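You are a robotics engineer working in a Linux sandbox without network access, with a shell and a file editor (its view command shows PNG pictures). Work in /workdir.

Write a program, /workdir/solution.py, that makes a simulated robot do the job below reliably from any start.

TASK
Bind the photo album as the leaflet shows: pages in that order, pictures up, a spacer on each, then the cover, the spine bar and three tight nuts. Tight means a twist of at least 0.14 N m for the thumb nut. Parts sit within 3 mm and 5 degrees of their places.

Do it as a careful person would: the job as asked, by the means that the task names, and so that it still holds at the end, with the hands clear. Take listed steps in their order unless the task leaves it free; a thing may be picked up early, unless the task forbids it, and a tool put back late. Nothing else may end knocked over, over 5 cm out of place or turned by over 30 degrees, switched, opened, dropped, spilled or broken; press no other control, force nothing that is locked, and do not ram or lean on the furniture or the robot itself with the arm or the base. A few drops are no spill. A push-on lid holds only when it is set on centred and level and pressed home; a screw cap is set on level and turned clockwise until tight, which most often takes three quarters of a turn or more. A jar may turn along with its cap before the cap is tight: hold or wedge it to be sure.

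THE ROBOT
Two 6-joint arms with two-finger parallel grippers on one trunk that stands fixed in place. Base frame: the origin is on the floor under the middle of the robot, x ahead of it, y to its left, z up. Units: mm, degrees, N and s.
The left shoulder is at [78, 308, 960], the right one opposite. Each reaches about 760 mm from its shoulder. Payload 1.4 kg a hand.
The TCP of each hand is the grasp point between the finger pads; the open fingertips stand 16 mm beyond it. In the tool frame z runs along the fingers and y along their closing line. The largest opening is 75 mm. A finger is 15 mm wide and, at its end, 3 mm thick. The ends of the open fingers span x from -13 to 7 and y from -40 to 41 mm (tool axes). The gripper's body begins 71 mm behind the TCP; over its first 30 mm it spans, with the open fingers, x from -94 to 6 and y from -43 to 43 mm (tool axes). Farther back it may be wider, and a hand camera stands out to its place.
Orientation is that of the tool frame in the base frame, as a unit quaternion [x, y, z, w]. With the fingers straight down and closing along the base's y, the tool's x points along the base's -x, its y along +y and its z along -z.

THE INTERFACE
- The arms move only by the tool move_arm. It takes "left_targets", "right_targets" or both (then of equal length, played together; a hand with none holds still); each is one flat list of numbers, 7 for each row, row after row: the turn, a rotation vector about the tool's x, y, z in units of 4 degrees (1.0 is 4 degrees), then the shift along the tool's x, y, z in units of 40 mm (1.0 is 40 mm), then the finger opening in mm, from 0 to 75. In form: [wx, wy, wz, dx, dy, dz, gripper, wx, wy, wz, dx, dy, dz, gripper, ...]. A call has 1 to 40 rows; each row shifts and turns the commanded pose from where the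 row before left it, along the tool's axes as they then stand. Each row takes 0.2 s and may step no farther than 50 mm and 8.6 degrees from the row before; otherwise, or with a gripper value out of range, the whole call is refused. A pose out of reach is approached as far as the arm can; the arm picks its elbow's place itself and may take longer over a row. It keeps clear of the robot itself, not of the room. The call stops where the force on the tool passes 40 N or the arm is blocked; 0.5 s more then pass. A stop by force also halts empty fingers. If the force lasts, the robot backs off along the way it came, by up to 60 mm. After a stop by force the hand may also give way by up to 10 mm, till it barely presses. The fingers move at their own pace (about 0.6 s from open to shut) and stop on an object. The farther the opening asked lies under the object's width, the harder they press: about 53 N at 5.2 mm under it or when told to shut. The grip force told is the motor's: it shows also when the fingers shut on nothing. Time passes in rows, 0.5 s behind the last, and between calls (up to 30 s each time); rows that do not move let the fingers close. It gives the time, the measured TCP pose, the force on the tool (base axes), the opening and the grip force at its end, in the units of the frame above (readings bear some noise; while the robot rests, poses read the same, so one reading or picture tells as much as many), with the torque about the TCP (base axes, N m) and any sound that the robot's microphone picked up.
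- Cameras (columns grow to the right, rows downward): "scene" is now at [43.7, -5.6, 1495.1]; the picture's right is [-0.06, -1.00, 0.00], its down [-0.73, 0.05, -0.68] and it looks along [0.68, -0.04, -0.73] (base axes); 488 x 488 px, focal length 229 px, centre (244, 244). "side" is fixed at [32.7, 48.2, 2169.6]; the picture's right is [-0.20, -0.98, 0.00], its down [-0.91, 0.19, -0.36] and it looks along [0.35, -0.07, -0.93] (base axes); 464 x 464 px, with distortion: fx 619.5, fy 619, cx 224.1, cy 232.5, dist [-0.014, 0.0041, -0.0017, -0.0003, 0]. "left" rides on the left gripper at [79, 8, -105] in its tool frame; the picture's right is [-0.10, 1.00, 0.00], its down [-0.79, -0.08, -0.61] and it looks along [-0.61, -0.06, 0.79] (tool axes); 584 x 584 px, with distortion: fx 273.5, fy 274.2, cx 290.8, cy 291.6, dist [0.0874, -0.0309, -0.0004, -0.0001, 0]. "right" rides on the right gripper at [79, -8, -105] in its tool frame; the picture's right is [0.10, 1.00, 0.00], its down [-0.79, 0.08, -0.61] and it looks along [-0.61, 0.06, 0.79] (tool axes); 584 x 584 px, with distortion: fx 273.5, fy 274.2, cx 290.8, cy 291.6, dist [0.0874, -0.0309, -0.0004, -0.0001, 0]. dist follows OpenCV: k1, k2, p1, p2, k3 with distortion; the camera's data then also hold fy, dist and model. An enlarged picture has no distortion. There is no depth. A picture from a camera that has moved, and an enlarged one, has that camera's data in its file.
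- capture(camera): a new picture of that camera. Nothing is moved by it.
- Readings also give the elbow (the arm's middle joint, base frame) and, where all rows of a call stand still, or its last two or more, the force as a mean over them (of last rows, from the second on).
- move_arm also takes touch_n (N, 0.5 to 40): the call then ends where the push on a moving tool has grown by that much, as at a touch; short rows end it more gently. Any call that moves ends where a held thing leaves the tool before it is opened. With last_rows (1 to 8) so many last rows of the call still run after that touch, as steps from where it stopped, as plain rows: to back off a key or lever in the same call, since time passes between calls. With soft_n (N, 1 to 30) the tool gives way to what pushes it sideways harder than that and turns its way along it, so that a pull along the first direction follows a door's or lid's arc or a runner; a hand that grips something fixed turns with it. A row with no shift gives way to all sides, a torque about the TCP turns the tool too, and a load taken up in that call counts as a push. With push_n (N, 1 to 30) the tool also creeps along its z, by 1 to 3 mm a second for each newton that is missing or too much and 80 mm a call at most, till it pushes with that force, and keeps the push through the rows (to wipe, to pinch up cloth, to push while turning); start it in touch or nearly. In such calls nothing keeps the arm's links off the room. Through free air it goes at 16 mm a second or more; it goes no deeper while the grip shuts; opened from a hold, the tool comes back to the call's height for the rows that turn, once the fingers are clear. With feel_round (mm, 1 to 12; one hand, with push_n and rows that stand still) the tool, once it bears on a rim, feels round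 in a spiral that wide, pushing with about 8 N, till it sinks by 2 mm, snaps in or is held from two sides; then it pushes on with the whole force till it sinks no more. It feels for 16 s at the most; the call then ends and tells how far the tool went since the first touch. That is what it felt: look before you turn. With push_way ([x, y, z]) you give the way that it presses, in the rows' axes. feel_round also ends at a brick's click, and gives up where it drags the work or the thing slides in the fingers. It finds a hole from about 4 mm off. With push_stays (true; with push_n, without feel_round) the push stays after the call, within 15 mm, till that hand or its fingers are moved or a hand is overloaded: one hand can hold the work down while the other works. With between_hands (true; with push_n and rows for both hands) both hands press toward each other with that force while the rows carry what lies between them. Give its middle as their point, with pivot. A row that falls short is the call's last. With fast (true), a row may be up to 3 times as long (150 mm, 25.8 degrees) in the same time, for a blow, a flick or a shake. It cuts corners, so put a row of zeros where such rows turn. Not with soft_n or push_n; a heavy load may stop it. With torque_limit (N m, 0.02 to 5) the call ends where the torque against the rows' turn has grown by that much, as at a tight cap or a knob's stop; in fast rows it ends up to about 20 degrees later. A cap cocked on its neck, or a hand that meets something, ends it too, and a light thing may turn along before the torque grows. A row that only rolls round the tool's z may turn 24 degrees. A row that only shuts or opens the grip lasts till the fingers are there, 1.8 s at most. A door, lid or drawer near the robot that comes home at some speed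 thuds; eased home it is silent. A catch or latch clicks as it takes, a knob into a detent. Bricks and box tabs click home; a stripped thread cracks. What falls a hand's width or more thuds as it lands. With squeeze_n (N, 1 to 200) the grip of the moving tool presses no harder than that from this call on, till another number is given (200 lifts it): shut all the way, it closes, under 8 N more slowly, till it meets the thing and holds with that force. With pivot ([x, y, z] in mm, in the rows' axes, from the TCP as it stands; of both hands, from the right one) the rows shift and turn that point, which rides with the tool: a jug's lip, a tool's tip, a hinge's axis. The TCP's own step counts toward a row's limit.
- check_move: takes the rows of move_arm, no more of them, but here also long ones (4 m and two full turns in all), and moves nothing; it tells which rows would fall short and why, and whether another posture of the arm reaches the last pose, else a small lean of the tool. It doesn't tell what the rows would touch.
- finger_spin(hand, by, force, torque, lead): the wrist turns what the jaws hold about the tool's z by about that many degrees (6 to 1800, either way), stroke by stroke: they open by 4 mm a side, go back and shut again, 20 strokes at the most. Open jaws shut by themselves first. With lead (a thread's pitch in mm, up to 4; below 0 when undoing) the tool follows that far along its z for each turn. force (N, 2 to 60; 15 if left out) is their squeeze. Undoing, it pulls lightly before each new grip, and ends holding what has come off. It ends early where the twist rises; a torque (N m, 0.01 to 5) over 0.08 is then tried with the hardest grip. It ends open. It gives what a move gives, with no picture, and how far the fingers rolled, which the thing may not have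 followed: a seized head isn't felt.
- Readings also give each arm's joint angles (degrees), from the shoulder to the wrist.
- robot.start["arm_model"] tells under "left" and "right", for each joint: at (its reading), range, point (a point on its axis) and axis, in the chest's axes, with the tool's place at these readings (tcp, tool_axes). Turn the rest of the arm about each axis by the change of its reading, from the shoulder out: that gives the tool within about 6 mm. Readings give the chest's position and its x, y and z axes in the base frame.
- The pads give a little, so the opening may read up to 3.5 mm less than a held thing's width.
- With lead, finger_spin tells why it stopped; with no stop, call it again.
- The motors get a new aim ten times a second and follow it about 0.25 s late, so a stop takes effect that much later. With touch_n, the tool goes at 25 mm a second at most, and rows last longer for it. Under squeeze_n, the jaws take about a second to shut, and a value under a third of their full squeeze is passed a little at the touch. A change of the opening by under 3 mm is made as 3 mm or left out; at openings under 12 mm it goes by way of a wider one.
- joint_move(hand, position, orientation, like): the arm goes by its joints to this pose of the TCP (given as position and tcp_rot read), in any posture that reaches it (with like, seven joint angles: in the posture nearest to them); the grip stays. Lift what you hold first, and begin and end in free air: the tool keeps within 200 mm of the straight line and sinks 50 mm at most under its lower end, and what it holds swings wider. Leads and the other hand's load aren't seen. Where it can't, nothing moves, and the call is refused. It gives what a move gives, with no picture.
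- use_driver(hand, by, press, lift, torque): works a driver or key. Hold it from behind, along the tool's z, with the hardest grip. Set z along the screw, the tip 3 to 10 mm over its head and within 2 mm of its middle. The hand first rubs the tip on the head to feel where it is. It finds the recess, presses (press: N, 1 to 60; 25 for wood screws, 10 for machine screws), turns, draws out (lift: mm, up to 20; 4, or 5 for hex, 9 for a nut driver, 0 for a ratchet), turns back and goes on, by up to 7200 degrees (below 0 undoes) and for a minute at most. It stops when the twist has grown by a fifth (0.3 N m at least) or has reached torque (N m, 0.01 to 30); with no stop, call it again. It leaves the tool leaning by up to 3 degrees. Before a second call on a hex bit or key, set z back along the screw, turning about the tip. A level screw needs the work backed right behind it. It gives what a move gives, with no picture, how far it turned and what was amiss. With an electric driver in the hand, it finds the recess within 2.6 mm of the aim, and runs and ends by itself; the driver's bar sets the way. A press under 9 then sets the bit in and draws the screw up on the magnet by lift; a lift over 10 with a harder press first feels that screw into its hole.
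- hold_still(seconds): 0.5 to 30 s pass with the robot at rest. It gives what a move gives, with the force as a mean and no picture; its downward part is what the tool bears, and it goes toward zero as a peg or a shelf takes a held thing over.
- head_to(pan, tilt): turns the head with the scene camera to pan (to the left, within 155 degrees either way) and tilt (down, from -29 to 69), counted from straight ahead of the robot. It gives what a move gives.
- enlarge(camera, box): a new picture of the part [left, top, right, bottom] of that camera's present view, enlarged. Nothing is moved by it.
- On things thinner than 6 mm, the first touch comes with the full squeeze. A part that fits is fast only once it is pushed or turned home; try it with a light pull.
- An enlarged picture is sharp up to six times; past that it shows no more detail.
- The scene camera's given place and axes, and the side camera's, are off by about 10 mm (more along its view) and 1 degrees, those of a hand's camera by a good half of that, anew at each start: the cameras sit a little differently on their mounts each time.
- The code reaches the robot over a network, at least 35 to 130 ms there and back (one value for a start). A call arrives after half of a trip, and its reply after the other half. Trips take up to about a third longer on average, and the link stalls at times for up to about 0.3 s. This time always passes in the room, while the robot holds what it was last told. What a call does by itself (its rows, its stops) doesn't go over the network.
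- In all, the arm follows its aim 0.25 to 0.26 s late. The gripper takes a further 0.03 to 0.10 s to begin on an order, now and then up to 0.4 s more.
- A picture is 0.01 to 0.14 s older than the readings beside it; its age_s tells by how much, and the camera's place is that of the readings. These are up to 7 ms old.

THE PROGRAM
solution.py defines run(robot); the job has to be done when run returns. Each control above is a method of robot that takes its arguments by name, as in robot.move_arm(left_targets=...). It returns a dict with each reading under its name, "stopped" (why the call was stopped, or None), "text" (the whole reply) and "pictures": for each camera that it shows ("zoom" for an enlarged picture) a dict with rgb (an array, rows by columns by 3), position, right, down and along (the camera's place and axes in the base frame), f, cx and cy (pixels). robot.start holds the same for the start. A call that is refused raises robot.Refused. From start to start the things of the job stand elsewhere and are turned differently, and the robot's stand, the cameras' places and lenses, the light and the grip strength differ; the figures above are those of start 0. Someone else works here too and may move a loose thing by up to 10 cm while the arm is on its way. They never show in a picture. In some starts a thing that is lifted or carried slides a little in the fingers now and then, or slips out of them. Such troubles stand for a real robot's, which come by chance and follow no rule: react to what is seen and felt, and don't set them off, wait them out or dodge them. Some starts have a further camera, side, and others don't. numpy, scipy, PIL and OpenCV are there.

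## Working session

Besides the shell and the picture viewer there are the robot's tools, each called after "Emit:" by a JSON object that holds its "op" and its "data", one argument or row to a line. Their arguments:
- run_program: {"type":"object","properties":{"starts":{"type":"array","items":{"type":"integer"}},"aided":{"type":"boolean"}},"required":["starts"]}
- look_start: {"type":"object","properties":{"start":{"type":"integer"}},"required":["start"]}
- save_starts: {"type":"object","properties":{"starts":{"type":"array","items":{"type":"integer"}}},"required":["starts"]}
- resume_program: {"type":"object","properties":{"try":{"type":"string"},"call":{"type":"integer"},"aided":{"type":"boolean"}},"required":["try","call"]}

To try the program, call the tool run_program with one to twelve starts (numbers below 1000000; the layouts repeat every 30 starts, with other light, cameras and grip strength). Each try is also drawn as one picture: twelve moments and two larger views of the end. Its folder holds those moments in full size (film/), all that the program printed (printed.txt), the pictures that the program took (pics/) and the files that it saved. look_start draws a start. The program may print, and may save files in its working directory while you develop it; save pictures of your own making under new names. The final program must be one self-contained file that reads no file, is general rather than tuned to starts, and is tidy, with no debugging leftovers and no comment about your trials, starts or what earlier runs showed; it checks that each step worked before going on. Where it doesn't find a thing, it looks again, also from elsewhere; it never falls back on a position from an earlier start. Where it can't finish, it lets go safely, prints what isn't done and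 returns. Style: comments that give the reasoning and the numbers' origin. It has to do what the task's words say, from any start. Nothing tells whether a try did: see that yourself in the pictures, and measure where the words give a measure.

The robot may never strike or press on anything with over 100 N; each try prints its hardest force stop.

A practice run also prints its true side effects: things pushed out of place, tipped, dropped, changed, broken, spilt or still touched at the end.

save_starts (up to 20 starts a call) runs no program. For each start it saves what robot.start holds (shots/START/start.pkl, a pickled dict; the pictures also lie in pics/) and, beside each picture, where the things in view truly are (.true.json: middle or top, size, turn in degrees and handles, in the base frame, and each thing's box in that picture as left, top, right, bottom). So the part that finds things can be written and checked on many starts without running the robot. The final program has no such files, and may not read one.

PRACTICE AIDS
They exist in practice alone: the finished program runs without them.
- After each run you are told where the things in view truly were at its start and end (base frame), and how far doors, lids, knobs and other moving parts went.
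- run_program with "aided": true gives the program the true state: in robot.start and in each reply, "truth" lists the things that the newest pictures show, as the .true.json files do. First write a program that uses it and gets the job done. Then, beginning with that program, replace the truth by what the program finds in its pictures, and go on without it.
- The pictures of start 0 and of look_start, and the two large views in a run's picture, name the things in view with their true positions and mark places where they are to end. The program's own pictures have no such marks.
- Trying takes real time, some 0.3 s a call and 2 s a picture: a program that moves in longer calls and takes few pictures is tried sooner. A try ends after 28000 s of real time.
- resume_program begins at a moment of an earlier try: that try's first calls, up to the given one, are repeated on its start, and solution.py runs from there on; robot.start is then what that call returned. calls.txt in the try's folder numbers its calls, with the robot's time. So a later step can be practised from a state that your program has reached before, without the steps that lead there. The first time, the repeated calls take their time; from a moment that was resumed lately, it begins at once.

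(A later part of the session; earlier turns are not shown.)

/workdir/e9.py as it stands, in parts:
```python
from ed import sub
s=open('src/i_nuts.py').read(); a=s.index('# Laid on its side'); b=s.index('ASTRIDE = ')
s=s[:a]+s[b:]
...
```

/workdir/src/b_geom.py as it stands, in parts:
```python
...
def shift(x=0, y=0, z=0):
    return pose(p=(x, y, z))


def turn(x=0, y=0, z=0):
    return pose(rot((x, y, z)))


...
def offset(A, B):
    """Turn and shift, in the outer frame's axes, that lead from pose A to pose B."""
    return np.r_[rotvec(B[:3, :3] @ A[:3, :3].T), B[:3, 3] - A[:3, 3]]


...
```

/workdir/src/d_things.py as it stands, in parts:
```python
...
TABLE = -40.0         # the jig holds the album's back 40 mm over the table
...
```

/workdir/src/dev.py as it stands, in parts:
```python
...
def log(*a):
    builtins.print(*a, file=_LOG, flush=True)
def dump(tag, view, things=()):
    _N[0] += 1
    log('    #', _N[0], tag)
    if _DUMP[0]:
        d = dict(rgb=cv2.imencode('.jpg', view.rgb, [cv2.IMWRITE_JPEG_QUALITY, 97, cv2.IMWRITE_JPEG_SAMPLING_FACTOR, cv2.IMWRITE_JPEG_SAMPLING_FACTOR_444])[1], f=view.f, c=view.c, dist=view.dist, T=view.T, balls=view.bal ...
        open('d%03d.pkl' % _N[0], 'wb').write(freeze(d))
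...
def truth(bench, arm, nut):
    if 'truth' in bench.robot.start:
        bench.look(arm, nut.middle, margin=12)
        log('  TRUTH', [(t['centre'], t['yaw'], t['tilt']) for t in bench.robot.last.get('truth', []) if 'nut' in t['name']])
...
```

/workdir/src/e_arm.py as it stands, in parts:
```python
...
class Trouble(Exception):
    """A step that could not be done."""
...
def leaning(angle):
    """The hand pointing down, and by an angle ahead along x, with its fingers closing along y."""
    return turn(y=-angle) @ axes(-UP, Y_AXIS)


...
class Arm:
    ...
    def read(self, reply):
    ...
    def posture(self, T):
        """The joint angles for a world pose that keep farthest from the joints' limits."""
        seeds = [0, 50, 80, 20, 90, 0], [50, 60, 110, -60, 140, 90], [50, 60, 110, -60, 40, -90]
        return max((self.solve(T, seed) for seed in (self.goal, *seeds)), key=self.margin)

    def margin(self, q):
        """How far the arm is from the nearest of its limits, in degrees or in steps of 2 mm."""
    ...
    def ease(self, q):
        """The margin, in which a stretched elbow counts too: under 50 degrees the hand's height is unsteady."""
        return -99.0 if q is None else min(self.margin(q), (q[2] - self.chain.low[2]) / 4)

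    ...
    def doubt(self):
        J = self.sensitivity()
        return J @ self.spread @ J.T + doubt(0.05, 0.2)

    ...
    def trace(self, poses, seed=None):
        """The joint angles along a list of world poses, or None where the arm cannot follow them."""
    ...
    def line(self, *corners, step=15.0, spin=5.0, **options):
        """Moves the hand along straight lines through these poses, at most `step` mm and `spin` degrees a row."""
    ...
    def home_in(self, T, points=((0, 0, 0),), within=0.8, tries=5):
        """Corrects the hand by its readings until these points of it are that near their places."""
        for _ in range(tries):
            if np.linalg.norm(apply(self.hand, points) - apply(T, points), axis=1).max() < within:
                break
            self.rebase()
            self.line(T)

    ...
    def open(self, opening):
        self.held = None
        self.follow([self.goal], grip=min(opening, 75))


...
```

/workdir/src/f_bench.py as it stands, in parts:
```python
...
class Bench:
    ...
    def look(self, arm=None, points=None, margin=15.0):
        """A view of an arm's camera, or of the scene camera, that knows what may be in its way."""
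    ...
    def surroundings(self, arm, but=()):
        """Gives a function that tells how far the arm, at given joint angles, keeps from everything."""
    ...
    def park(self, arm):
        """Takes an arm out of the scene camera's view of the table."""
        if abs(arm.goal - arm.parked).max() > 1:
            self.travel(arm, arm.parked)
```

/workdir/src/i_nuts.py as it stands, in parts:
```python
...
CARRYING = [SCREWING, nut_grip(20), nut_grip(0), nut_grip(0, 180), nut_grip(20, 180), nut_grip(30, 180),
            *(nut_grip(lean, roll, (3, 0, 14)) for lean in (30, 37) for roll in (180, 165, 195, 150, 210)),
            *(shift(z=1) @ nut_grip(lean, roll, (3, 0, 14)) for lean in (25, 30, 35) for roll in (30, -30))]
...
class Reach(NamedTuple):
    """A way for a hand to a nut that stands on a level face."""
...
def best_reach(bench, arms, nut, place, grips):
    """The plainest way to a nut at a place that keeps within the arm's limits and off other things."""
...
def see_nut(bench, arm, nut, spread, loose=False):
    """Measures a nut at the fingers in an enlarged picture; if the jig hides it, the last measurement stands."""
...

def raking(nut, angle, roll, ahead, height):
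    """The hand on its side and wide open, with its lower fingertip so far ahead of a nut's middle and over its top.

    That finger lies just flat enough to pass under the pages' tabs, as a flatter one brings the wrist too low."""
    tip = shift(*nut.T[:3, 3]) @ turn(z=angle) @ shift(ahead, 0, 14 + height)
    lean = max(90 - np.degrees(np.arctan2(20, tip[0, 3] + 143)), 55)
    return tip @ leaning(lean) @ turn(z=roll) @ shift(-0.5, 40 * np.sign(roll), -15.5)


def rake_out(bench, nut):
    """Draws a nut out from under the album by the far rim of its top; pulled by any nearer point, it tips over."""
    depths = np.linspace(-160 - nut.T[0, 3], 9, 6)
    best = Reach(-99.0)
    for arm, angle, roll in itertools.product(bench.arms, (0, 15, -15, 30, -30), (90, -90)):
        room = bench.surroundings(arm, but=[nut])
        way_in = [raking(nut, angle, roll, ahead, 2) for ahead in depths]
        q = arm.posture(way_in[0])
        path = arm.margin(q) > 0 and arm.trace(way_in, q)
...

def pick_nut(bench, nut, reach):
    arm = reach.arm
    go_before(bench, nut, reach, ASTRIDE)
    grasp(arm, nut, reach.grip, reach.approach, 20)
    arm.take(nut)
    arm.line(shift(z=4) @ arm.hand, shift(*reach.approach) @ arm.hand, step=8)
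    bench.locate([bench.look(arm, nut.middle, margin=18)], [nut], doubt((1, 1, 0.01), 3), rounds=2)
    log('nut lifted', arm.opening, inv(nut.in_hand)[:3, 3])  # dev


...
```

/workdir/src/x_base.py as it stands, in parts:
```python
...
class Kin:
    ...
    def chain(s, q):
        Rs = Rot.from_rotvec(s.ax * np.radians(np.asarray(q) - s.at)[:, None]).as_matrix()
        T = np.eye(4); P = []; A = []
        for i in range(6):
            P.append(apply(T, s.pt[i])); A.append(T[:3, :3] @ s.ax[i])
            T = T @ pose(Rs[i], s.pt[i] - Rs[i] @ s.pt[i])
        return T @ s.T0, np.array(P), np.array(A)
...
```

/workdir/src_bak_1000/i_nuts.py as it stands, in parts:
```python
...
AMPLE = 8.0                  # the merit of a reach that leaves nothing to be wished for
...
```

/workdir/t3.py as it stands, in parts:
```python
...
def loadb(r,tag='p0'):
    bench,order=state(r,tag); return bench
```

View /workdir/v/m.png

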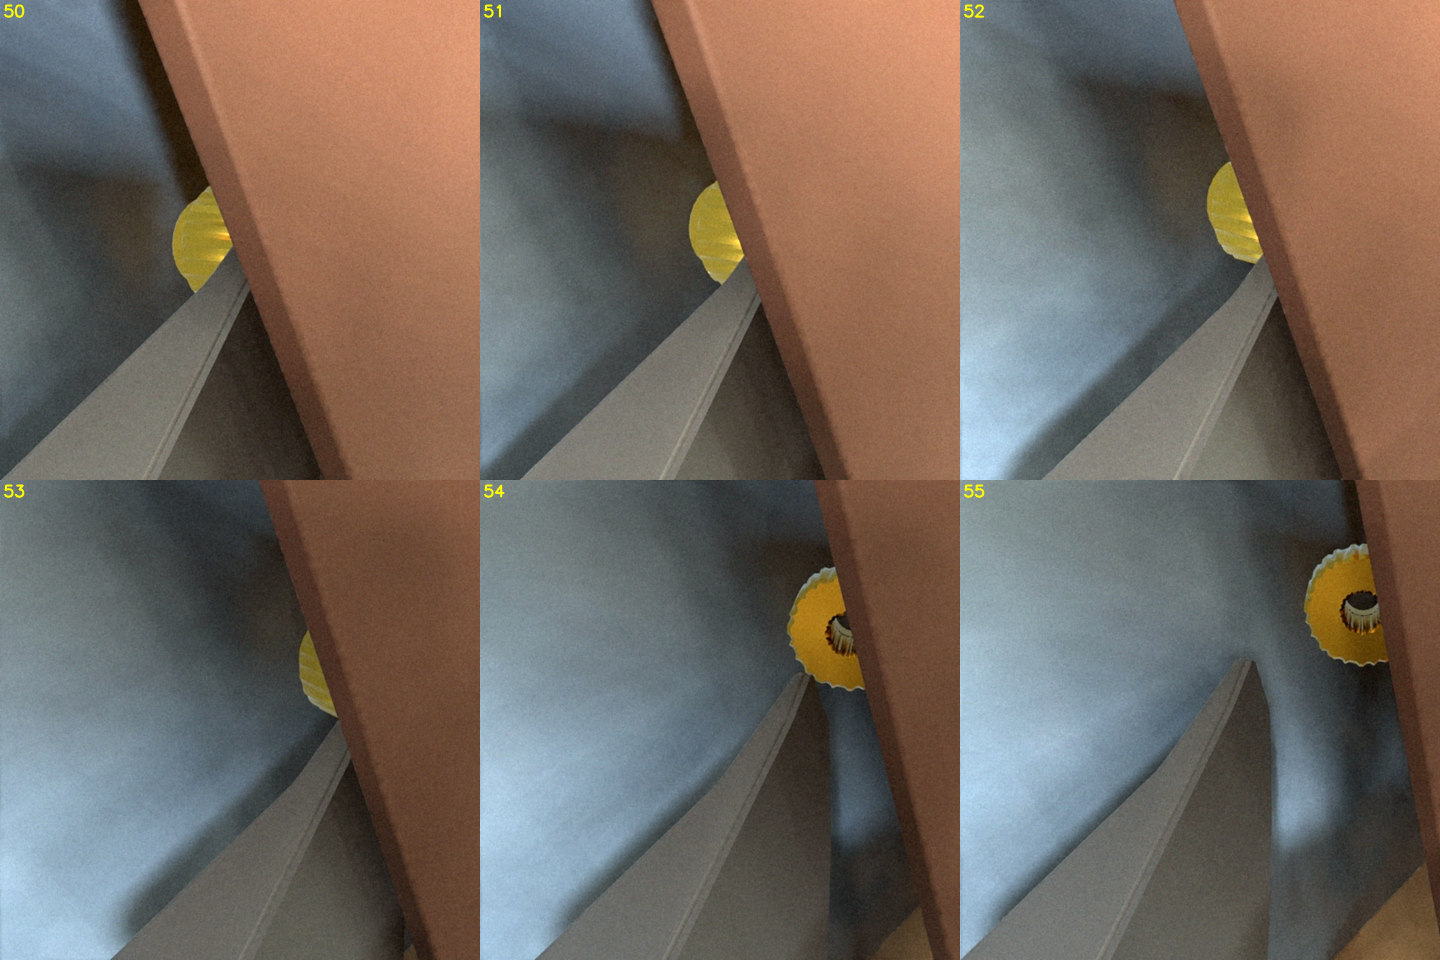

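```bash
cd /workdir && cat src/d_things.py src/f_bench.py; ls -ld --time-style=full-iso runs/040* runs/039*
```

```text
# ---------------------------------------------------------------- the things
# A part's frame has its origin under its middle hole, z up as in the finished album and x toward
# the spine. The jig's frame, at the foot of its middle post, is the world's. All sizes were
# measured in pictures taken from many sides.

X_AXIS, Y_AXIS, UP = np.eye(3)
POSTS = np.array([[0, -58.0, 0], [0, 0, 0], [0, 58.0, 0]])
TIP = 50.0            # height of the posts
TABLE = -40.0         # the jig holds the album's back 40 mm over the table
RAILS = -25.0         # top of the rails on which the strips lie
PAGE_TOPS = 108.0     # fore-edges of the pages that stand in their rack
SLOT_PITCH = 34.0


def jig_shape():
    """The wooden frame, the album's back in it, and the posts."""
    shape = Shape().box((-129, 20.5), (-94.5, 94.5), (-4.5, 0), edges=False)
    shape.box((-87, 20.5), (-94.5, 94.5), (TABLE, -1), edges=False)
    shape.line((20.6, -93, -0.35), (20.6, 93, -0.35), UP, X_AXIS)
    shape.line((11.5, -84, -0.3), (11.5, 84, -0.3), UP)
    shape.line((-128.8, -70, -4.4), (-128.8, 70, -4.4), -X_AXIS)
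    for s in (-1, 1):
        shape.box((-136.8, -87), sorted((s * 72.8, s * 94.5)), (TABLE, -1), edges=False)
        shape.line((-135, s * 94.65, -0.35), (19, s * 94.65, -0.35), UP, s * Y_AXIS)
        shape.line((-128, s * 85.5, -0.1), (10, s * 85.5, -0.1), UP)
        shape.line((-135, s * 94.8, -39), (19, s * 94.8, -39), s * Y_AXIS)
        shape.line((20, s * 94.6, -38), (20, s * 94.6, -2), s * Y_AXIS, X_AXIS)
        shape.line((-136.8, s * 94.3, -38), (-136.8, s * 94.3, -2), s * Y_AXIS, -X_AXIS)
        shape.line((-136.6, s * 72.8, -38), (-136.6, s * 72.8, -7), -s * Y_AXIS, -X_AXIS)
        shape.line((-136.8, s * 74, -39.2), (-136.8, s * 93, -39.2), -X_AXIS)
    for _, y, _ in POSTS:
        shape.rod(0, y, 0, TIP - 3, 2.75).box((-2, 2), (y - 2, y + 2), (0, TIP), edges=False)
    return shape


def part_shape(spine, leaf=0):
    """A strip with three holes, `spine` thick, with or without a leaf `leaf` thick on it."""
    shape = Shape().box((-129 if leaf else -11, 11), (-85, 85), (0, spine))
    if leaf > spine:
        shape.rows = shape.rows[(shape.rows[:, 0] > -11.5) | (shape.rows[:, 2] < spine)]
        shape.box((-129, -11.5), (-85, 85), (0, leaf), edges=False)
        shape.line((-129, -85, leaf), (-129, 85, leaf), UP, -X_AXIS)
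        for s in (-1, 1):
            shape.line((-129, s * 85, leaf), (-11.5, s * 85, leaf), UP, s * Y_AXIS)
    for _, y, _ in POSTS:
        shape.ring(0, y, spine, 3.0)
    return shape


def nut_shape():
    """A knurled head on a narrower collar."""
    shape = Shape().box((-7, 7), (-7, 7), (0, 14), edges=False).rod(0, 0, 4, 13, 9.8)
    shape.ring(0, 0, 13.85, 9.3, n=48).ring(0, 0, 13.85, 3.7, n=20).ring(0, 0, 3.9, 9.6, n=48, lower=True)
    return shape.ring(0, 0, 0, 6.6, n=32, lower=True)


def post_end_shape():
    """What shows of a post over the spine bar, with the rim of the bar's hole."""
    return Shape().box((-2, 2), (-2, 2), (0, 8), edges=False).rod(0, 0, 0.3, 7.5, 2.8).ring(0, 0, 9.2, 2.0).ring(0, 0, 0, 3.5, n=24)


def leaflet_shape():
    """A board with a grid of four by three panels; x runs to the reader's right and y up."""
    shape = Shape().box((-210, 210), (0, 300), (-4, 0))
    for x in np.linspace(-201.5, 201.5, 5):
        shape.line((x, 8, 0), (x, 270, 0), UP, step=4)
    for y in np.linspace(8, 270, 4):
        shape.line((-201.5, y, 0), (201.5, y, 0), UP, step=4)
    return shape


def flat_pattern(*rectangles):
    shape = Shape()
    for (x0, x1), (y0, y1) in rectangles:
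        corners = [(x0, y0, 0), (x1, y0, 0), (x1, y1, 0), (x0, y1, 0)]
        for a, b in zip(corners, corners[1:] + corners[:1]):
            shape.line(a, b, UP)
    return shape


JIG, LEAFLET, NUT, POST_END = jig_shape(), leaflet_shape(), nut_shape(), post_end_shape()
PROPPED = turn(y=30.6) @ axes(-X_AXIS, UP)      # the leaflet leans back
PANELS = np.array([(x, y, 0) for y in (183, 95.5, 8) for x in (-201.5, -100.75, 0, 100.75)])      # lower left corners
SPACER, BAR, PAGE, COVER = part_shape(3), part_shape(6), part_shape(2, 5), part_shape(5, 5)
STRIPS = SPACER, BAR
TABS = Shape().box((-143, -129), (-85, 85), (0, 30), edges=False)      # on the fore-edges of the stacked pages
# The page rack's frame lies on the level of the pages' tops; its dividers end 80 mm lower.
PAGE_RACK = Shape().box((-100, 100), (-125, 125), (-148, -80), edges=False)
STANDING = shift(0, -2.5, -129) @ axes(Y_AXIS, -X_AXIS)
STRIP_RACK = Shape().box((-48, 48), (-150, 150), (TABLE, RAILS - 9), edges=False)
# The table ends 650 mm either side of the jig; beyond it may stand a wall or other furniture.
ROOM = Shape().box((-450, 450), (-900, 900), (TABLE - 40, TABLE), edges=False)
for span in ((-900, -660), (660, 900)):
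    ROOM.box((-900, 450), span, (TABLE, 900), edges=False)
TRUNK = Shape().box((-200, 150), (-450, 450), (0, 845), edges=False).box((-60, 80), (-50, 50), (845, 1250), edges=False)


class Part:
    def __init__(self, name, shape, T):
        self.name, self.shape, self.T = name, shape, T
        self.home = T                                      # where it was found
        self.in_hand = self.colour = self.way = self.beneath = None
        self.turns = 0.0                                   # how far a nut has been screwed on

    @property
    def width(self):
        """Its size between the fingers."""
        return 19.6 if self.shape is NUT else 22.0 if self.shape in STRIPS else 5.0

    @property
    def thickness(self):
        return self.shape.boxes[0][2, 1]

    @property
    def thing(self):
        return self.shape, self.T

    @property
    def skin(self):
        return apply(self.T, self.shape.skin())

    @property
    def middle(self):
        return apply(self.T, self.shape.boxes[0].mean(1))


# ---------------------------------------------------------------- the bench

SEEN = 0.3      # a fit to a thing that is there finds more than this share of its edges, and chance less


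class Camera:
    def __init__(self, robot, name):
        self.robot, self.name = robot, name
        self.lens = View(robot.start['pictures'][name], np.eye(4))

    def view(self, T, points=None, margin=15.0):
        """A new picture from the pose T; with points, enlarged to show them and `margin` mm around."""
        if points is None:
            return View(self.robot.capture(camera=self.name)['pictures'][self.name], T)
        size, points = self.lens.size, apply(inv(T), np.atleast_2d(points))
        pad = (margin * self.lens.f[0] / np.linalg.norm(points, axis=1))[:, None]
        u = self.lens.px(points)
        low, high = np.clip((u - pad).min(0), 0, size), np.clip((u + pad).max(0), 0, size)
        half = max((high - low).max() / 2, size / 14)
        middle = np.clip((low + high) / 2, half, size - half)
        box = [float(v) for v in (*(middle - half), *(middle + half))]
        return View(self.robot.enlarge(camera=self.name, box=box)['pictures']['zoom'], T)


class Bench:
    """The robot and all that it knows of the things before it."""

    def __init__(self, robot):
        self.robot = robot
        self.left, self.right = self.arms = Arm(robot, 'left'), Arm(robot, 'right')
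        self.cameras = {name: Camera(robot, name) for name in ('scene', 'left', 'right')}
        self.head = np.eye(4)      # the scene camera's pose; the head keeps still between surveys
        self.fixtures = {}         # what stays where it is, by name
        self.parts = []            # what is to be moved
        self.stack = []            # the parts that are on the posts, from the bottom up
        self.mounted = {}          # the nuts that are on the posts, by the post's number
        self.marks = {}            # each post's bare end or tight nut, by which a hand's camera tells where it is

    def other(self, arm):
        return self.right if arm is self.left else self.left

    @property
    def height(self):
        """The top of the stack at the posts."""
        return sum(part.thickness for part in self.stack)

    @property
    def loose_nuts(self):
        return [part for part in self.parts if part.shape is NUT and part not in self.mounted.values()]

    def things(self, but=()):
        return [part.thing for part in (*self.fixtures.values(), *self.parts) if part not in but]

    # ---- looking

    def look(self, arm=None, points=None, margin=15.0):
        """A view of an arm's camera, or of the scene camera, that knows what may be in its way."""
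        if arm:
            arm.refresh()
            view = self.cameras[arm.side].view(arm.hand @ arm.mount, points, margin)
        else:
            view = self.cameras['scene'].view(self.head, points, margin)
        view.screens = self.things()
        view.balls = np.vstack([one.balls(seen_by_own=one is arm) for one in self.arms])
        return view

    def fix(self, arm, view, marks=(), trust=1.0, slack=0.0):
        """Learns from the jig, or from marks, in a view of the arm's camera where the hand truly is; tells whether it could."""
        hand, spread, marks = arm.hand, arm.doubt() + slack, marks or [self.fixtures['jig']]
        view.screens = self.things(but=marks)
        fit = align([view], [mark.thing for mark in marks], hand[:3, 3], spread, rounds=1 + (spread[3, 3] > 2) + (spread[0, 0] > 1))
        log('  fix', arm.side, round(fit.quality, 2), offset(hand, inv(fit.move) @ hand), np.diag(fit.spread) ** .5)  # dev
        dump('fix', view, [(m.shape, fit.move @ m.T) for m in marks])  # dev
        if fit.quality > 0.4:
            arm.learn(inv(fit.move) @ hand, fit.spread / trust ** 2)
            carry([view], arm.hand @ inv(hand))
        view.screens = self.things()
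        return fit.quality > 0.4

    def locate(self, views, parts, spread, centre=None, rounds=1, wider=None):
        """Corrects the poses of parts, as one rigid body, if the views show them; gives the fit's quality.

        A loose part may have slid or been shifted: unless it fits well, it is sought with a wider doubt too."""
        for view in views:
            view.screens = self.things(but=parts)
        things = [part.thing for part in parts]
        centre = np.mean([part.middle for part in parts], 0) if centre is None else centre
        fit = align(views, things, centre, spread, rounds)
        if wider is not None and fit.quality < 0.65:
            farther = align(views, things, centre, wider, rounds + 2)
            if farther.quality > fit.quality + 0.1: log('  FARTHER', fit.quality, farther.quality)  # dev
            fit = farther if farther.quality > fit.quality + 0.1 else fit
        log('  locate', parts[0].name, np.array(fit.qualities), offset(shift(*centre), fit.move @ shift(*centre)), np.diag(fit.spread) ** .5)  # dev
        for view in views: dump('loc', view, [(p.shape, fit.move @ p.T) for p in parts])  # dev
        if fit.quality > SEEN:
            for part in parts:
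                part.T = fit.move @ part.T
            for arm in self.arms:
                if arm.held in parts:
                    arm.take(arm.held)
        return fit.quality

    # ---- moving

    def surroundings(self, arm, but=()):
        """Gives a function that tells how far the arm, at given joint angles, keeps from everything."""
        boxes = [(inv(T), spans) for shape, T in self.things([arm.held, *but]) for spans in shape.boxes]
        frames, spans = map(np.array, zip(*boxes))
        other = self.other(arm).balls()
        load = apply(arm.held.in_hand, arm.held.shape.skin()) if arm.held not in (None, *but) else np.zeros((0, 3))

        def clearance(q, opening=None):
            balls = np.vstack([arm.balls(q, opening), np.c_[apply(arm.links(q)[0], load), np.ones(len(load))]])
            P = balls[:, :3] @ frames[:, :3, :3].transpose(0, 2, 1) + frames[:, None, :3, 3]
            outside = np.maximum(spans[:, None, :, 0] - P, P - spans[:, None, :, 1])
            to_boxes = np.linalg.norm(np.maximum(outside, 0), axis=2) + np.minimum(outside.max(2), 0)
            to_arm = cdist(other[:, :3], balls[:, :3]) - other[:, 3:] - 10
            return (np.minimum(to_boxes.min(0), to_arm.min(0)) - balls[:, 3]).min()

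        return clearance

    def route(self, arm, goal):
        """A short path of joint angles to a goal; but for its ends it keeps 25 mm from everything, or else 9."""
        clearance = self.surroundings(arm)
        ends = [(q, clearance(q)) for q in (arm.goal, goal)]

        def distance(a, b):      # roughly how far any point of the hand travels, in mm
            return np.linalg.norm((a - b) * (9, 9, 7, 4, 4, 2.5))

        def spare(q, wanted):
            return clearance(q) - min(wanted, *(c - 1 + 0.004 * wanted * distance(q, end) for end, c in ends))

        @functools.cache
        def free(a, b, wanted):
            a, b, s = np.array(a), np.array(b), 0.0
            while s < 1:
                room = spare(a + s * (b - a), wanted)
                if room < 0:
                    return False
                s += max(room, 8) / max(distance(a, b), 1)
            return True

        random = np.random.default_rng(0)
        low, high = arm.chain.low + 4, arm.chain.high - 4
        # Among close things an end is best left or reached from above.
        rise, descent = (arm.trace([shift(-15, 0, 80) @ arm.links(q)[0]], q) or [] for q, _ in ends)
        paths = []
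        for head, tail in itertools.product(([arm.goal], [arm.goal, *rise]), ([goal], [*descent, goal])):
            paths.append(head + tail)
            for _ in range(400):
                shares = np.sort(random.uniform(size=random.integers(1, 3)))
                vias = [head[-1] + s * (tail[0] - head[-1]) + random.normal(size=6) * random.uniform(3, 30) for s in shares]
                paths.append([*head, *np.clip(vias, low, high), *tail])
        paths.sort(key=lambda path: sum(map(distance, path, path[1:])))
        for wanted, path in itertools.product((25, 9), paths):
            # The last leg fails most often, so it is tried first.
            if all(free(tuple(b), tuple(a), wanted) for a, b in reversed(list(itertools.pairwise(path)))):
                return path[1:]
        raise Trouble(f'the {arm.side} arm finds no free way')

    def travel(self, arm, goal):
        """Brings the hand round all things to a pose, or the arm to given joint angles."""
        goal = arm.posture(goal) if np.ndim(goal) == 2 else np.asarray(goal, float)
        if arm.margin(goal) < 0:
            raise Trouble(f'the {arm.side} arm cannot reach far enough')
        arm.follow(self.route(arm, goal))

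    def park(self, arm):
        """Takes an arm out of the scene camera's view of the table."""
        if abs(arm.goal - arm.parked).max() > 1:
            self.travel(arm, arm.parked)


drwxr-xr-x 4 agent agent 4096 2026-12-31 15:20:44.552765739 +0000 runs/039_start68
drwxr-xr-x 4 agent agent 4096 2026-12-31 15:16:50.240757175 +0000 runs/039_start75
drwxr-xr-x 4 agent agent 4096 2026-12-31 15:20:42.136765651 +0000 runs/039_start88
drwxr-xr-x 4 agent agent 4096 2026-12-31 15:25:54.512777068 +0000 runs/040_start68
drwxr-xr-x 4 agent agent 4096 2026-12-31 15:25:45.020776721 +0000 runs/040_start88
```

```bash
cd /workdir && cat t3.py off.py src/dev.py src/x2.py src/x8.py build.py
```

```text
exec(open('/workdir/off.py').read())
def loadb(r,tag='p0'):
    bench,order=state(r,tag); return bench
import json, sys, pickle, itertools, time, numpy as np, cv2
from scipy.spatial.transform import Rotation
from scipy.optimize import least_squares
from scipy import ndimage
from typing import NamedTuple
from PIL import Image, ImageDraw
import os
log=print
def dump(*a,**k): pass
for _f in sorted(os.listdir('/workdir/src')):
    if _f[1]=='_' and _f[0] in 'abcdefghij': exec(compile(open('/workdir/src/'+_f).read(),_f,'exec'))
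np.set_printoptions(precision=2, suppress=True, linewidth=200)
TABLE_TOP=ROOM
def campose(p): return pose(Rotation.from_matrix(np.c_[p['right'], p['down'], p['along']]).as_matrix(), p['position'])
def load(f,W=np.eye(4)):
    p=json.load(open(f+'.json')); p['rgb']=np.array(Image.open(f+'.png').convert('RGB')); return View(p,W@campose(p))
def recview(d,W=np.eye(4)):
    return View(dict(rgb=d['rgb'],f=d['f'],fy=d['fy'],cx=d['c'][0],cy=d['c'][1],dist=d['dist']),W@d['T'])
def draw(view,things,s=2,box=None,col=(0,255,0),gain=1.):
    im=cv2.resize(np.clip(view.rgb*gain,0,255).astype(np.uint8),None,fx=s,fy=s,interpolation=cv2.INTER_CUBIC)
    if things:
        P,D=outline(view,things)
        for u in (view.px(P)+.5)*s-.5: cv2.circle(im,(int(round(u[0]*16)),int(round(u[1]*16))),12,col,-1,cv2.LINE_AA,4)
    if box: im=im[box[1]*s:box[3]*s,box[0]*s:box[2]*s]
    return im
def save(name,ims,cols=None,size=None):
    if not isinstance(ims,list): ims=[ims]
    if size: ims=[cv2.resize(i,None,fx=size/max(i.shape[:2]),fy=size/max(i.shape[:2]),interpolation=cv2.INTER_AREA) for i in ims]
    cols=cols or len(ims); h=max(i.shape[0] for i in ims); w=max(i.shape[1] for i in ims)
    W=np.zeros((h*-(-len(ims)//cols),w*cols,3),np.uint8)
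    for k,i in enumerate(ims):
        if i.ndim==2: i=np.dstack([i]*3)
        W[k//cols*h:k//cols*h+i.shape[0],k%cols*w:k%cols*w+i.shape[1]]=i
    Image.fromarray(W).save('/workdir/v/'+name+'.png')
_s=open('/workdir/src/dev.py').read()
import io,base64,glob
exec(_s[_s.index('class Proxy'):_s.index('def checkpoint')])
def run_dir(r): return sorted(glob.glob('/workdir/runs/%s*'%r))[0]
def dview(r,n):
    d=thaw(open(run_dir(r)+'/d%03d.pkl'%n,'rb').read())
    v=View(dict(rgb=cv2.imdecode(d['rgb'],1),f=d['f'][0],fy=d['f'][1],cx=d['c'][0]+.5,cy=d['c'][1]+.5,dist=d['dist']),d['T']); v.balls=d['balls']; v.screens=[s for s in d['screens'] if all(s[0] is not t[0] or gap(s[1],t[1])[0]>12 for t in d['things'])]
    return v,d['things']
def state(r,tag): return thaw(open(run_dir(r)+'/cp_%s.pkl'%tag,'rb').read())[2]
def culprit(bench,arm,q,but=()):
    B=arm.balls(q,27); out=[]
    for p in (*bench.fixtures.values(),*bench.parts):
        if p is arm.held or p in but: continue
        for sp in p.shape.boxes:
            P=apply(inv(p.T),B[:,:3]); o=np.maximum(sp[:,0]-P,P-sp[:,1]); d=np.linalg.norm(np.maximum(o,0),axis=1)+np.minimum(o.max(1),0)-B[:,3]
            out.append((round(d.min(),1),p.name,int(d.argmin())-len(B),B[d.argmin()].round()))
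    return sorted(out,key=lambda t:t[0])[:3]
import builtins, pickle, io, time, traceback, base64, os
np.set_printoptions(precision=2, suppress=True, linewidth=200)
_SEEN = {}; _LOG = open("log.txt", "w"); _N = [0]; _CALLS = [0]; _DUMP = [1]; _T0 = time.time()
def log(*a):
    builtins.print(*a, file=_LOG, flush=True)
def dump(tag, view, things=()):
    _N[0] += 1
    log('    #', _N[0], tag)
    if _DUMP[0]:
        d = dict(rgb=cv2.imencode('.jpg', view.rgb, [cv2.IMWRITE_JPEG_QUALITY, 97, cv2.IMWRITE_JPEG_SAMPLING_FACTOR, cv2.IMWRITE_JPEG_SAMPLING_FACTOR_444])[1], f=view.f, c=view.c, dist=view.dist, T=view.T, balls=view.balls, screens=view.screens, things=list(things), tag=tag)
        open('d%03d.pkl' % _N[0], 'wb').write(freeze(d))
class Proxy:
    def __init__(s, robot): s.r = robot; s.start = robot.start; s.Refused = robot.Refused
    def __getattr__(s, name):
        def call(**kw):
            _CALLS[0] += 1
            s.last = getattr(s.r, name)(**kw)
            odd = [l for l in s.last.get('text', '').splitlines() if not l.startswith(('clock', 'left_', 'right_', 'chest', 'head ', 'truth', 'Picture'))]
            odd = [l for l in odd if not any(w in l for w in ('times;', 'taken', 'joints allow'))]
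            odd = [l for l in odd if _SEEN.setdefault(l[:12], [0]).append(0) or len(_SEEN[l[:12]]) < 4 or 'ound' in l or 'thud' in l or 'click' in l]
            if odd: log('TEXT', _CALLS[0], name, [l[:200] for l in odd])
            return s.last
        return call
def freeze(obj):
    names = {id(v): k for k, v in globals().items() if isinstance(v, (Shape, type)) and getattr(v, '__module__', None) == Shape.__module__}
    class P(pickle.Pickler):
        def persistent_id(s, o):
            if isinstance(o, Proxy): return 'robot'
            if isinstance(o, Camera): return 'camera ' + o.name
            return names.get(id(o))
    b = io.BytesIO(); P(b).dump(obj); return b.getvalue()
def thaw(data, robot=None):
    class U(pickle.Unpickler):
        def persistent_load(s, k):
            if k == 'robot': return robot
            if k.startswith('camera '): return None
            return globals()[k]
    return U(io.BytesIO(data)).load()
def checkpoint(tag, *state):
    log('CHECKPOINT', tag, 'call', _CALLS[0], 'real', round(time.time() - _T0))
    b = state[0]
    for a in b.arms: a.reply = {k: v for k, v in a.reply.items() if k not in ('pictures', 'truth')}
    lenses = {n: (c.lens.f, c.lens.c, c.lens.dist, c.lens.size) for n, c in b.cameras.items()}
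    open('cp_%s.pkl' % tag, 'wb').write(freeze((_CALLS[0], lenses, state)))
def restore(robot):
    _CALLS[0], lenses, state = thaw(base64.b64decode(RESUME), robot)
    b = state[0]
    for n, (f, c, dist, size) in lenses.items():
        cam = Camera.__new__(Camera); cam.robot, cam.name = robot, n
        cam.lens = View(dict(rgb=np.zeros((size, size, 3), np.uint8), f=f[0], fy=f[1], cx=c[0] + .5, cy=c[1] + .5, dist=dist), np.eye(4))
        b.cameras[n] = cam
    return state
def truth(bench, arm, nut):
    if 'truth' in bench.robot.start:
        bench.look(arm, nut.middle, margin=12)
        log('  TRUTH', [(t['centre'], t['yaw'], t['tilt']) for t in bench.robot.last.get('truth', []) if 'nut' in t['name']])
def verify(bench):
    if 'truth' not in bench.robot.start: return
    for k in range(3):
        nut = bench.mounted[k]; arm, first, last = best_sweep(bench, POSTS[k], nut)
        log('=== VERIFY', k)
        come_to(bench, arm, nut, (first + last) / 2)
        for limit in (0.08, 0.14, 0.2):
            take_hold(bench, arm, nut, first, last, np.zeros(3), False)
            base, begin, t0 = nut.T[:3, 3].copy(), heading(nut.T), arm.torque
            stopped = go_round(arm, base - 2 * UP, last, torque_limit=limit)
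            log('verify', limit, stopped, round(begin - heading(nut.T)), t0, arm.torque, arm.force)
            arm.open(ASTRIDE); nut.T = shift(*base); truth(bench, arm, nut)
        arm.line(shift(z=30) @ arm.hand, step=8); bench.park(arm)
_run = run
def run(robot):
    robot = Proxy(robot)
    try:
        _run(robot); log('DONE', 'call', _CALLS[0], 'real', round(time.time() - _T0))
    except Exception:
        log('CRASH', traceback.format_exc()); builtins.print('CRASH')
def stack(*a): raise KeyError('enough')
def persist(bench, step): step(False)
def withdraw(*a): pass
_run = run
def run(robot):
    robot = Proxy(robot)
    try:
        _run(robot); log('DONE', 'call', _CALLS[0], 'real', round(time.time() - _T0))
    except Exception:
        log('CRASH', traceback.format_exc()); builtins.print('CRASH')
#!/usr/bin/env python
"""build.py [x_main.py [checkpoint.pkl]] -> solution.py ; build.py final"""
import sys, glob, base64, re
src = ''.join(open(f).read() for f in sorted(glob.glob('/workdir/src/[a-j]_*.py')))
a = sys.argv[1:]
if a[:1] == ['final']:
    src = ''.join(l for l in src.splitlines(True) if not l.rstrip().endswith('# dev')).rstrip() + '\n'
else:
    src += open('/workdir/src/dev.py').read()
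    if len(a) > 1: src += 'RESUME = %r\n' % base64.b64encode(open(a[1], 'rb').read())
    src += open('/workdir/src/' + a[0]).read()
compile(src, 'solution.py', 'exec')
open('/workdir/solution.py', 'w').write(src)
```

```bash
cd /workdir && cat > t4.py <<'EOF'
exec(open('/workdir/t3.py').read())
def on_side(angle, lean, side, tip):
    """lower fingertip's corner at tip (ahead, left, up) in frame turned by angle"""
    return turn(z=angle) @ shift(*tip) @ leaning(lean) @ turn(z=90 * side) @ shift(-6.7, 39 * side, -13.2)
for r,pos in (('040_start68',(-98.6,7.6)),('040_start88',(-98.6,48))):
    bench=loadb(r,'p0')
    nut=min(bench.loose_nuts,key=lambda n:np.linalg.norm(n.T[:2,3]-pos)); nut.T=shift(*pos,TABLE)
    for arm,side in itertools.product(bench.arms,(1,-1)):
        room=bench.surroundings(arm,but=[nut])
        for a,lean in itertools.product((15,20,25,30),(60,65,70,75)):
            P=[nut.T@on_side(side*a,lean,side,t) for t in ((-60,-13*side,6),(-30,-13*side,5),(0,-13*side,4),(2,-13*side,4),(2,2*side,4))]
            q=arm.posture(P[0])
            path=arm.margin(q)>0 and arm.trace(P,q)
            if path:
                e=[round(arm.ease(q)) for q in path]; c=[round(room(q,75),1) for q in path]
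                if min(c)>-4: print(r,arm.side,side,a,lean,e,np.array(c))
EOF
python t4.py
```

```text
(no output)
```

```bash
cd /workdir && cat > t4.py <<'EOF'
exec(open('/workdir/t3.py').read())
def on_side(angle, lean, side, tip):
    """lower fingertip's corner at tip (ahead, left, up) in frame turned by angle"""
    return turn(z=angle) @ shift(*tip) @ leaning(lean) @ turn(z=90 * side) @ shift(-6.7, 39 * side, -13.2)
for r,pos in (('040_start68',(-98.6,7.6)),('040_start88',(-98.6,48))):
    bench=loadb(r,'p0')
    nut=min(bench.loose_nuts,key=lambda n:np.linalg.norm(n.T[:2,3]-pos)); nut.T=shift(*pos,TABLE)
    for arm,side in itertools.product(bench.arms,(1,-1)):
        room=bench.surroundings(arm,but=[nut])
        for a,lean in itertools.product((10,20),(55,60,65,70)):
            P=[nut.T@on_side(side*a,lean,side,t) for t in ((-45,-13*side,8),(-20,-13*side,5),(2,-13*side,4),(2,2*side,4))]
            Q=[arm.posture(p) for p in P]
            e=[round(arm.ease(q)) for q in Q]; c=[round(room(q,75),1) if q is not None else -99 for q in Q]
            if max(e)>-8: print(r,arm.side,side,a,lean,e,np.array(c),Q[2].round() if Q[2] is not None else None)
print(arm.chain.low,arm.chain.high)
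EOF
python t4.py
```

```text
040_start68 left 1 10 55 [20, 20, 20, 21] [  5.1   2.1 -15.1 -11.9] [ 57.  51.  98.   4. 140. -35.]
040_start68 left 1 10 60 [18, 20, 20, 21] [  5.2   2.2 -13.1 -10.5] [ 59.  52. 101.  -3. 144. -37.]
040_start68 left 1 10 65 [12, 21, 21, 22] [  5.2   2.2 -11.6  -9. ] [ 60.  54. 103. -10. 149. -40.]
040_start68 left 1 10 70 [7, 12, 18, 16] [  3.4   0.4 -10.4  -7.8] [ 61.  56. 104. -19. 153. -44.]
040_start68 left 1 20 55 [16, 16, 16, 18] [  5.  -10.6 -17.5 -17.7] [ 57.  56.  86.  22. 143. -21.]
040_start68 left 1 20 60 [16, 17, 17, 18] [  5.2 -11.1 -16.6 -17.7] [ 58.  57.  87.  18. 149. -22.]
040_start68 left 1 20 65 [16, 17, 17, 18] [  5.2  -9.9 -17.1 -18.3] [ 60.  59.  88.  14. 154. -23.]
040_start68 left 1 20 70 [16, 17, 17, 19] [  3.4  -8.9 -17.5 -18.7] [ 61.  60.  89.   9. 159. -25.]
040_start68 left -1 10 55 [4, 6, 8, 6] [  5.1  -3.6 -15.  -12.5] [ 40.  38. 139. -45. 115. 110.]
040_start68 left -1 10 60 [5, 8, 9, 8] [  5.2  -2.5 -15.3 -10.5] [ 41.  41. 142. -56. 117. 109.]
040_start68 left -1 10 65 [-3, 3, 11, 9] [  5.2  -1.5 -15.5  -9. ] [ 42.  46. 144. -67. 120. 107.]
040_start68 left -1 10 70 [-13, -7, 2, 2] [ -6.1  -0.7 -15.7  -7.8] [ 44.  51. 144. -79. 122. 105.]
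040_start68 left -1 20 55 [15, 16, 17, 15] [  3.5 -10.9 -18.3 -17. ] [ 36.  39. 139. -49. 103. 101.]
040_start68 left -1 20 60 [9, 17, 18, 16] [  4.  -10.8 -17.8 -17.7] [ 36.  42. 142. -60. 105. 100.]
040_start68 left -1 20 65 [-1, 7, 15, 14] [  4.3 -11.1 -17.4 -18.2] [ 37.  47. 144. -72. 106.  99.]
040_start68 left -1 20 70 [-11, -2, 5, 6] [ -3.7 -11.4 -17.  -17.2] [ 38.  53. 145. -83. 107.  98.]
040_start68 right 1 10 55 [4, 6, 8, 6] [-67.5 -61.6 -67.9 -79.8] [ 45.  40. 133. -39. 118. 110.]
040_start68 right 1 10 60 [6, 8, 10, 8] [-71.3 -52.2 -55.  -63.3] [ 46.  42. 136. -50. 121. 108.]
040_start68 right 1 10 65 [0, 6, 12, 11] [-81.  -58.1 -52.6 -62.7] [ 47.  46. 138. -61. 123. 106.]
040_start68 right 1 10 70 [-11, -4, 4, 4] [-78.4 -65.7 -56.3 -71.3] [ 48.  51. 139. -72. 126. 104.]
040_start68 right 1 20 55 [16, 17, 18, 16] [-54.1 -43.9 -48.7 -60.8] [ 41.  40. 134. -44. 107. 100.]
040_start68 right 1 20 60 [12, 18, 19, 17] [-62.4 -40.9 -46.6 -52. ] [ 42.  43. 136. -55. 109.  99.]
040_start68 right 1 20 65 [2, 9, 18, 16] [-68.5 -48.1 -51.5 -59.2] [ 42.  47. 138. -66. 110.  98.]
040_start68 right 1 20 70 [-8, 1, 10, 8] [-63.5 -51.6 -45.7 -52. ] [ 43.  52. 140. -77. 111.  97.]
040_start68 right -1 10 55 [17, 17, 17, 18] [-82.6 -64.1 -48.3 -49.5] [ 60.  56.  87.  12. 141. -35.]
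040_start68 right -1 10 60 [17, 18, 17, 19] [-90.2 -71.3 -61.2 -63.1] [ 61.  57.  89.   6. 146. -37.]
040_start68 right -1 10 65 [11, 18, 18, 19] [-82.  -76.6 -73.5 -77. ] [ 62.  58.  91.  -1. 151. -40.]
040_start68 right -1 10 70 [6, 13, 18, 18] [-68.3 -81.3 -81.5 -88. ] [ 64.  60.  93. -10. 155. -44.]
040_start68 right -1 20 55 [13, 13, 13, 15] [-72.7 -58.5 -43.9 -40.9] [ 59.  63.  72.  32. 145. -21.]
040_start68 right -1 20 60 [13, 13, 13, 15] [-83.1 -68.6 -53.4 -51. ] [ 61.  64.  73.  29. 150. -21.]
040_start68 right -1 20 65 [13, 13, 14, 15] [-87.7 -76.3 -61.  -59.7] [ 62.  65.  74.  25. 155. -22.]
040_start68 right -1 20 70 [12, 13, 14, 15] [-79.9 -77.9 -68.3 -68.1] [ 63.  66.  75.  21. 160. -23.]
040_start88 left 1 10 55 [26, 25, 24, 25] [ 5.1  2.1 -3.5 -1.9] [ 37.  44. 118. -30. 127. -58.]
040_start88 left 1 10 60 [27, 26, 25, 26] [ 3.4 -0.6  1.2  1.2] [ 38.  46. 121. -39. 130. -60.]
040_start88 left 1 10 65 [28, 27, 26, 26] [-1.4 -6.5  1.2  1.2] [ 39.  49. 123. -49. 134. -63.]
040_start88 left 1 10 70 [21, 27, 26, 25] [ -6.3 -11.4  -0.6  -1.3] [ 40.  52. 124. -60. 137. -66.]
040_start88 left 1 20 55 [24, 23, 22, 23] [  5.1  -4.7 -14.6 -12.1] [ 37.  47. 109. -17. 134. -47.]
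040_start88 left 1 20 60 [24, 24, 23, 24] [  2.1  -2.4 -10.5  -6.5] [ 39.  49. 112. -25. 138. -50.]
040_start88 left 1 20 65 [25, 24, 23, 24] [ -4.1  -3.  -11.1  -0.4] [ 40.  51. 114. -35. 142. -53.]
040_start88 left 1 20 70 [25, 25, 24, 25] [-10.   -7.3 -11.5  -0.6] [ 41.  53. 116. -45. 146. -57.]
040_start88 left -1 10 55 [25, 27, 27, 25] [ -0.5 -12.  -14.7 -14.4] [ 11.  39. 138. -56.  91.  91.]
040_start88 left -1 10 60 [12, 17, 21, 21] [ -0.6 -11.9 -14.5 -13.8] [ 11.  43. 141. -67.  91.  91.]
040_start88 left -1 10 65 [0, 5, 10, 10] [ -0.7 -11.8 -14.3 -13.6] [ 11.  48. 143. -78.  91.  91.]
040_start88 left -1 10 70 [-13, -7, -2, -1] [ -0.7 -11.1 -14.2 -13.4] [ 11.  53. 143. -90.  91.  91.]
040_start88 left -1 20 55 [29, 30, 29, 29] [ -6.7 -12.4 -14.6 -18.1] [  7.  40. 134. -52.  80.  83.]
040_start88 left -1 20 60 [17, 21, 25, 24] [ -6.8 -12.1 -15.1 -17. ] [  7.  44. 137. -63.  79.  84.]
040_start88 left -1 20 65 [5, 9, 14, 13] [ -6.8 -12.  -15.4 -15.8] [  6.  48. 139. -74.  78.  85.]
040_start88 left -1 20 70 [-7, -2, 2, 1] [ -6.9 -12.1 -16.4 -15.9] [  6.  53. 140. -86.  77.  86.]
040_start88 right 1 10 55 [2, 3, 5, 4] [-68.9 -51.6 -53.  -55.9] [ 50.  60.  83. -12. 122. 113.]
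040_start88 right 1 10 60 [4, 6, 7, 6] [-79.2 -54.4 -55.4 -55.8] [ 51.  60.  88. -21. 125. 111.]
040_start88 right 1 10 65 [7, 8, 10, 9] [-80.8 -64.1 -53.3 -64.3] [ 51.  61.  91. -31. 127. 108.]
040_start88 right 1 10 70 [10, 12, 13, 12] [-68.6 -65.  -57.8 -72.8] [ 52.  63.  93. -41. 129. 105.]
040_start88 right 1 20 55 [12, 13, 14, 13] [-58.9 -38.3 -40.8 -52.1] [ 47.  59.  85. -17. 112. 104.]
040_start88 right 1 20 60 [14, 15, 15, 15] [-62.1 -45.7 -47.4 -51.3] [ 48.  60.  90. -27. 114. 103.]
040_start88 right 1 20 65 [16, 17, 17, 16] [-55.9 -47.8 -51.6 -57.2] [ 48.  61.  93. -37. 116. 101.]
040_start88 right 1 20 70 [18, 19, 19, 18] [-47.4 -42.8 -45.3 -50.3] [ 49.  63.  96. -47. 117.  99.]
[-148.  -88.   20.  -88.    2. -118.] [173. 118. 175.  88. 178. 118.]
```

```bash
cd /workdir && python - <<'EOF'
s=open('src/i_nuts.py').read()
a=s.index('def raking('); b=s.index('def pick_nut(')
new='''def raking(side, x, y):
    """The hand on its side and wide open, with the corner of its lower fingertip just over the table.

    That finger's straight edge faces one of the jig's legs, toward which y counts; it lies just flat
    enough to pass under the pages' tabs, as a flatter one would bring the wrist too low."""
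    return shift(x, side * y, TABLE + 4) @ turn(z=3 * side) @ leaning(62) @ turn(z=90 * side) @ shift(-6.7, 40.8 * side, -13.2)


def roll_out(bench, nut):
    """Brings a nut out from deep under the album, where no finger gets behind it or round it.

    A finger pushes it aside to one of the jig's legs and rolls it along that, stroke by stroke."""
    deepest, leg = -93.0, 72.8 - nut.width      # the finger's x at the jig's block, and its y at a nut by the leg
    best = Reach(-99.0)
    for arm, side in itertools.product(bench.arms, (1, -1)):
        room, beside = bench.surroundings(arm, but=[nut]), side * nut.T[1, 3] - 14
        way = [raking(side, x, y) for x, y in ((-160, beside), (-125, beside), (deepest - 3, beside), (deepest - 3, leg), (-165, leg))]
        q = arm.posture(way[0])
        path = arm.margin(q) > 0 and arm.trace(way, q)
        merit = path and min(AMPLE, *(min(arm.ease(q), 2 * room(q, 75) + 5) for q in path))
        if path: log('rake', nut.T[:3, 3], arm.side, round(merit, 1), side, [round(arm.ease(q)) for q in path], [round(room(q, 75)) for q in path])  # dev
        if path and merit > best.merit:
            best, toward = Reach(merit, arm, posture=q), side
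    if best.merit < -3:
        raise Trouble('a nut is out of reach')
    arm, rake = best.arm, functools.partial(raking, toward)
    go_before(bench, nut, best, 75.0)
    x, y = nut.T[:2, 3] * (1, toward)
    while x > -143:
        past = min(deepest - x, 16)
        arm.line(rake(x + past - 12, y - 14), step=8)
        arm.home_in(rake(x + past, y - 14), within=1.5, tries=3)
        log('  beside', offset(rake(x + past, y - 14), arm.hand), arm.force)  # dev
        # Aimed 5 mm too far, the finger presses with 1 or 2 N; the nut rolls half as far as it is drawn back.
        arm.line(rake(x + past, leg + 5), step=6)
        log('  pressed', offset(rake(x + past, leg), arm.hand), arm.force)  # dev
        dump('press', bench.look(arm, (x, toward * (leg + 10), -33), margin=40), [nut.thing])  # dev
        arm.line(rake(x - past, leg + 5), rake(x - past, leg - 4), step=4)
        x, y = x - 0.8 * past, leg + nut.width / 2
        truth(bench, arm, nut)  # dev
    arm.line(rake(-175, leg - 4), step=8)
    nut.T = shift(x, toward * (y + 3), TABLE)
    see_nut(bench, arm, nut, doubt(0.01, (4, 4, 1)), loose=True)
    bench.park(arm)


'''
s=s[:a]+new+s[b:]
s=s.replace('rake_out(bench, nut)','roll_out(bench, nut)')
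open('src/i_nuts.py','w').write(s)
EOF
cat > t4.py <<'EOF'
exec(open('/workdir/t3.py').read())
def go_before(*a): raise KeyError
for r,pos in (('040_start68',(-98.6,7.6)),('040_start88',(-98.6,48))):
    bench=loadb(r,'p0')
    nut=min(bench.loose_nuts,key=lambda n:np.linalg.norm(n.T[:2,3]-pos)); nut.T=shift(*pos,TABLE)
    try: roll_out(bench,nut)
    except (KeyError,Trouble) as e: print(repr(e))
    for p in ((-140,64),(-144,66),(-147,70)):
        nut.T=shift(*p,TABLE); b=best_reach(bench,bench.arms,nut,nut.T[:3,3],CARRYING); print(p,b.merit,b.angle)
EOF
python t4.py
```

```text
Trouble('a nut is out of reach')
(-140, 64) 8.0 30
(-144, 66) 8.0 15
(-147, 70) 8.0 15
rake [-98.6  48.  -40. ] left 3.2 1 [22, 28, 27, 27, 19] [3, -1, -1, 3, 3]
rake [-98.6  48.  -40. ] left -27.0 -1 [3, 11, 16, 12, 7] [3, -9, -16, 3, -6]
KeyError()
(-140, 64) 8.0 45
(-144, 66) 8.0 15
(-147, 70) 8.0 0
```

```bash
cd /workdir && cat > t5.py <<'EOF'
exec(open('/workdir/t3.py').read())
def raking(side, x, y, lean):
    return shift(x, side * y, TABLE + 4) @ turn(z=3 * side) @ leaning(lean) @ turn(z=90 * side) @ shift(-6.7, 40.8 * side, -13.2)
for r,pos in (('040_start68',(-98.6,7.6)),('040_start88',(-98.6,48))):
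    bench=loadb(r,'p0')
    nut=min(bench.loose_nuts,key=lambda n:np.linalg.norm(n.T[:2,3]-pos)); nut.T=shift(*pos,TABLE)
    arm=bench.left; room=bench.surroundings(arm,but=[nut])
    for side in (1,-1):
      for lean in (50,55,58,62):
        b=side*pos[1]-14
        Q=[arm.posture(raking(side,x,y,lean)) for x,y in ((-160,b),(-145,b),(-125,b),(-96,b),(-96,53),(-125,53),(-150,53),(-170,53))]
        print(r,side,lean,[round(arm.ease(q)) for q in Q],[round(room(q,75)) for q in Q])
EOF
python t5.py
```

```text
040_start68 1 50 [20, 22, 22, 21, 24, 25, 24, 16] [2, 2, 2, -7, -1, 2, 2, 2]
040_start68 1 55 [12, 19, 22, 21, 25, 26, 17, 8] [3, 3, 3, -5, 2, 3, 3, 3]
040_start68 1 58 [8, 15, 23, 22, 26, 22, 12, 3] [3, 3, 3, -3, 3, 3, 3, 3]
040_start68 1 62 [2, 10, 18, 22, 23, 15, 7, -3] [3, 3, 3, -2, 3, 3, 3, 3]
040_start68 -1 50 [-9, -7, -4, -1, -9, -12, -16, -19] [2, 2, 2, -12, -1, 2, 2, 2]
040_start68 -1 55 [-8, -6, -3, 0, -7, -11, -14, -18] [3, 3, 3, -12, 2, 3, 3, 3]
040_start68 -1 58 [-7, -5, -2, 1, -6, -10, -13, -17] [3, 3, 3, -11, 3, 3, 3, 3]
040_start68 -1 62 [-5, -3, 0, 3, -4, -8, -12, -15] [3, 3, 3, -10, 3, 3, 3, 3]
040_start88 1 50 [28, 27, 26, 25, 26, 27, 28, 29] [2, 2, 2, -1, -1, 2, 2, 2]
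040_start88 1 55 [29, 28, 27, 26, 26, 28, 29, 30] [3, 3, 3, 2, 2, 3, 3, 3]
040_start88 1 58 [29, 28, 28, 26, 27, 28, 30, 25] [3, 3, 3, 3, 3, 3, 3, 3]
040_start88 1 62 [22, 27, 28, 27, 27, 29, 24, 17] [3, 3, -1, -1, 3, 3, 3, 3]
040_start88 -1 50 [19, 19, 20, 21, 8, 6, 5, 3] [2, 2, -10, -16, -1, 2, 2, -6]
040_start88 -1 55 [19, 20, 20, 21, 10, 8, 6, 4] [3, 3, -9, -16, 2, 3, 0, -6]
040_start88 -1 58 [13, 16, 20, 22, 10, 9, 7, 5] [3, 3, -9, -16, 3, 3, -1, -6]
040_start88 -1 62 [3, 6, 11, 16, 12, 10, 8, 6] [3, 3, -9, -16, 3, 1, -2, -6]
```

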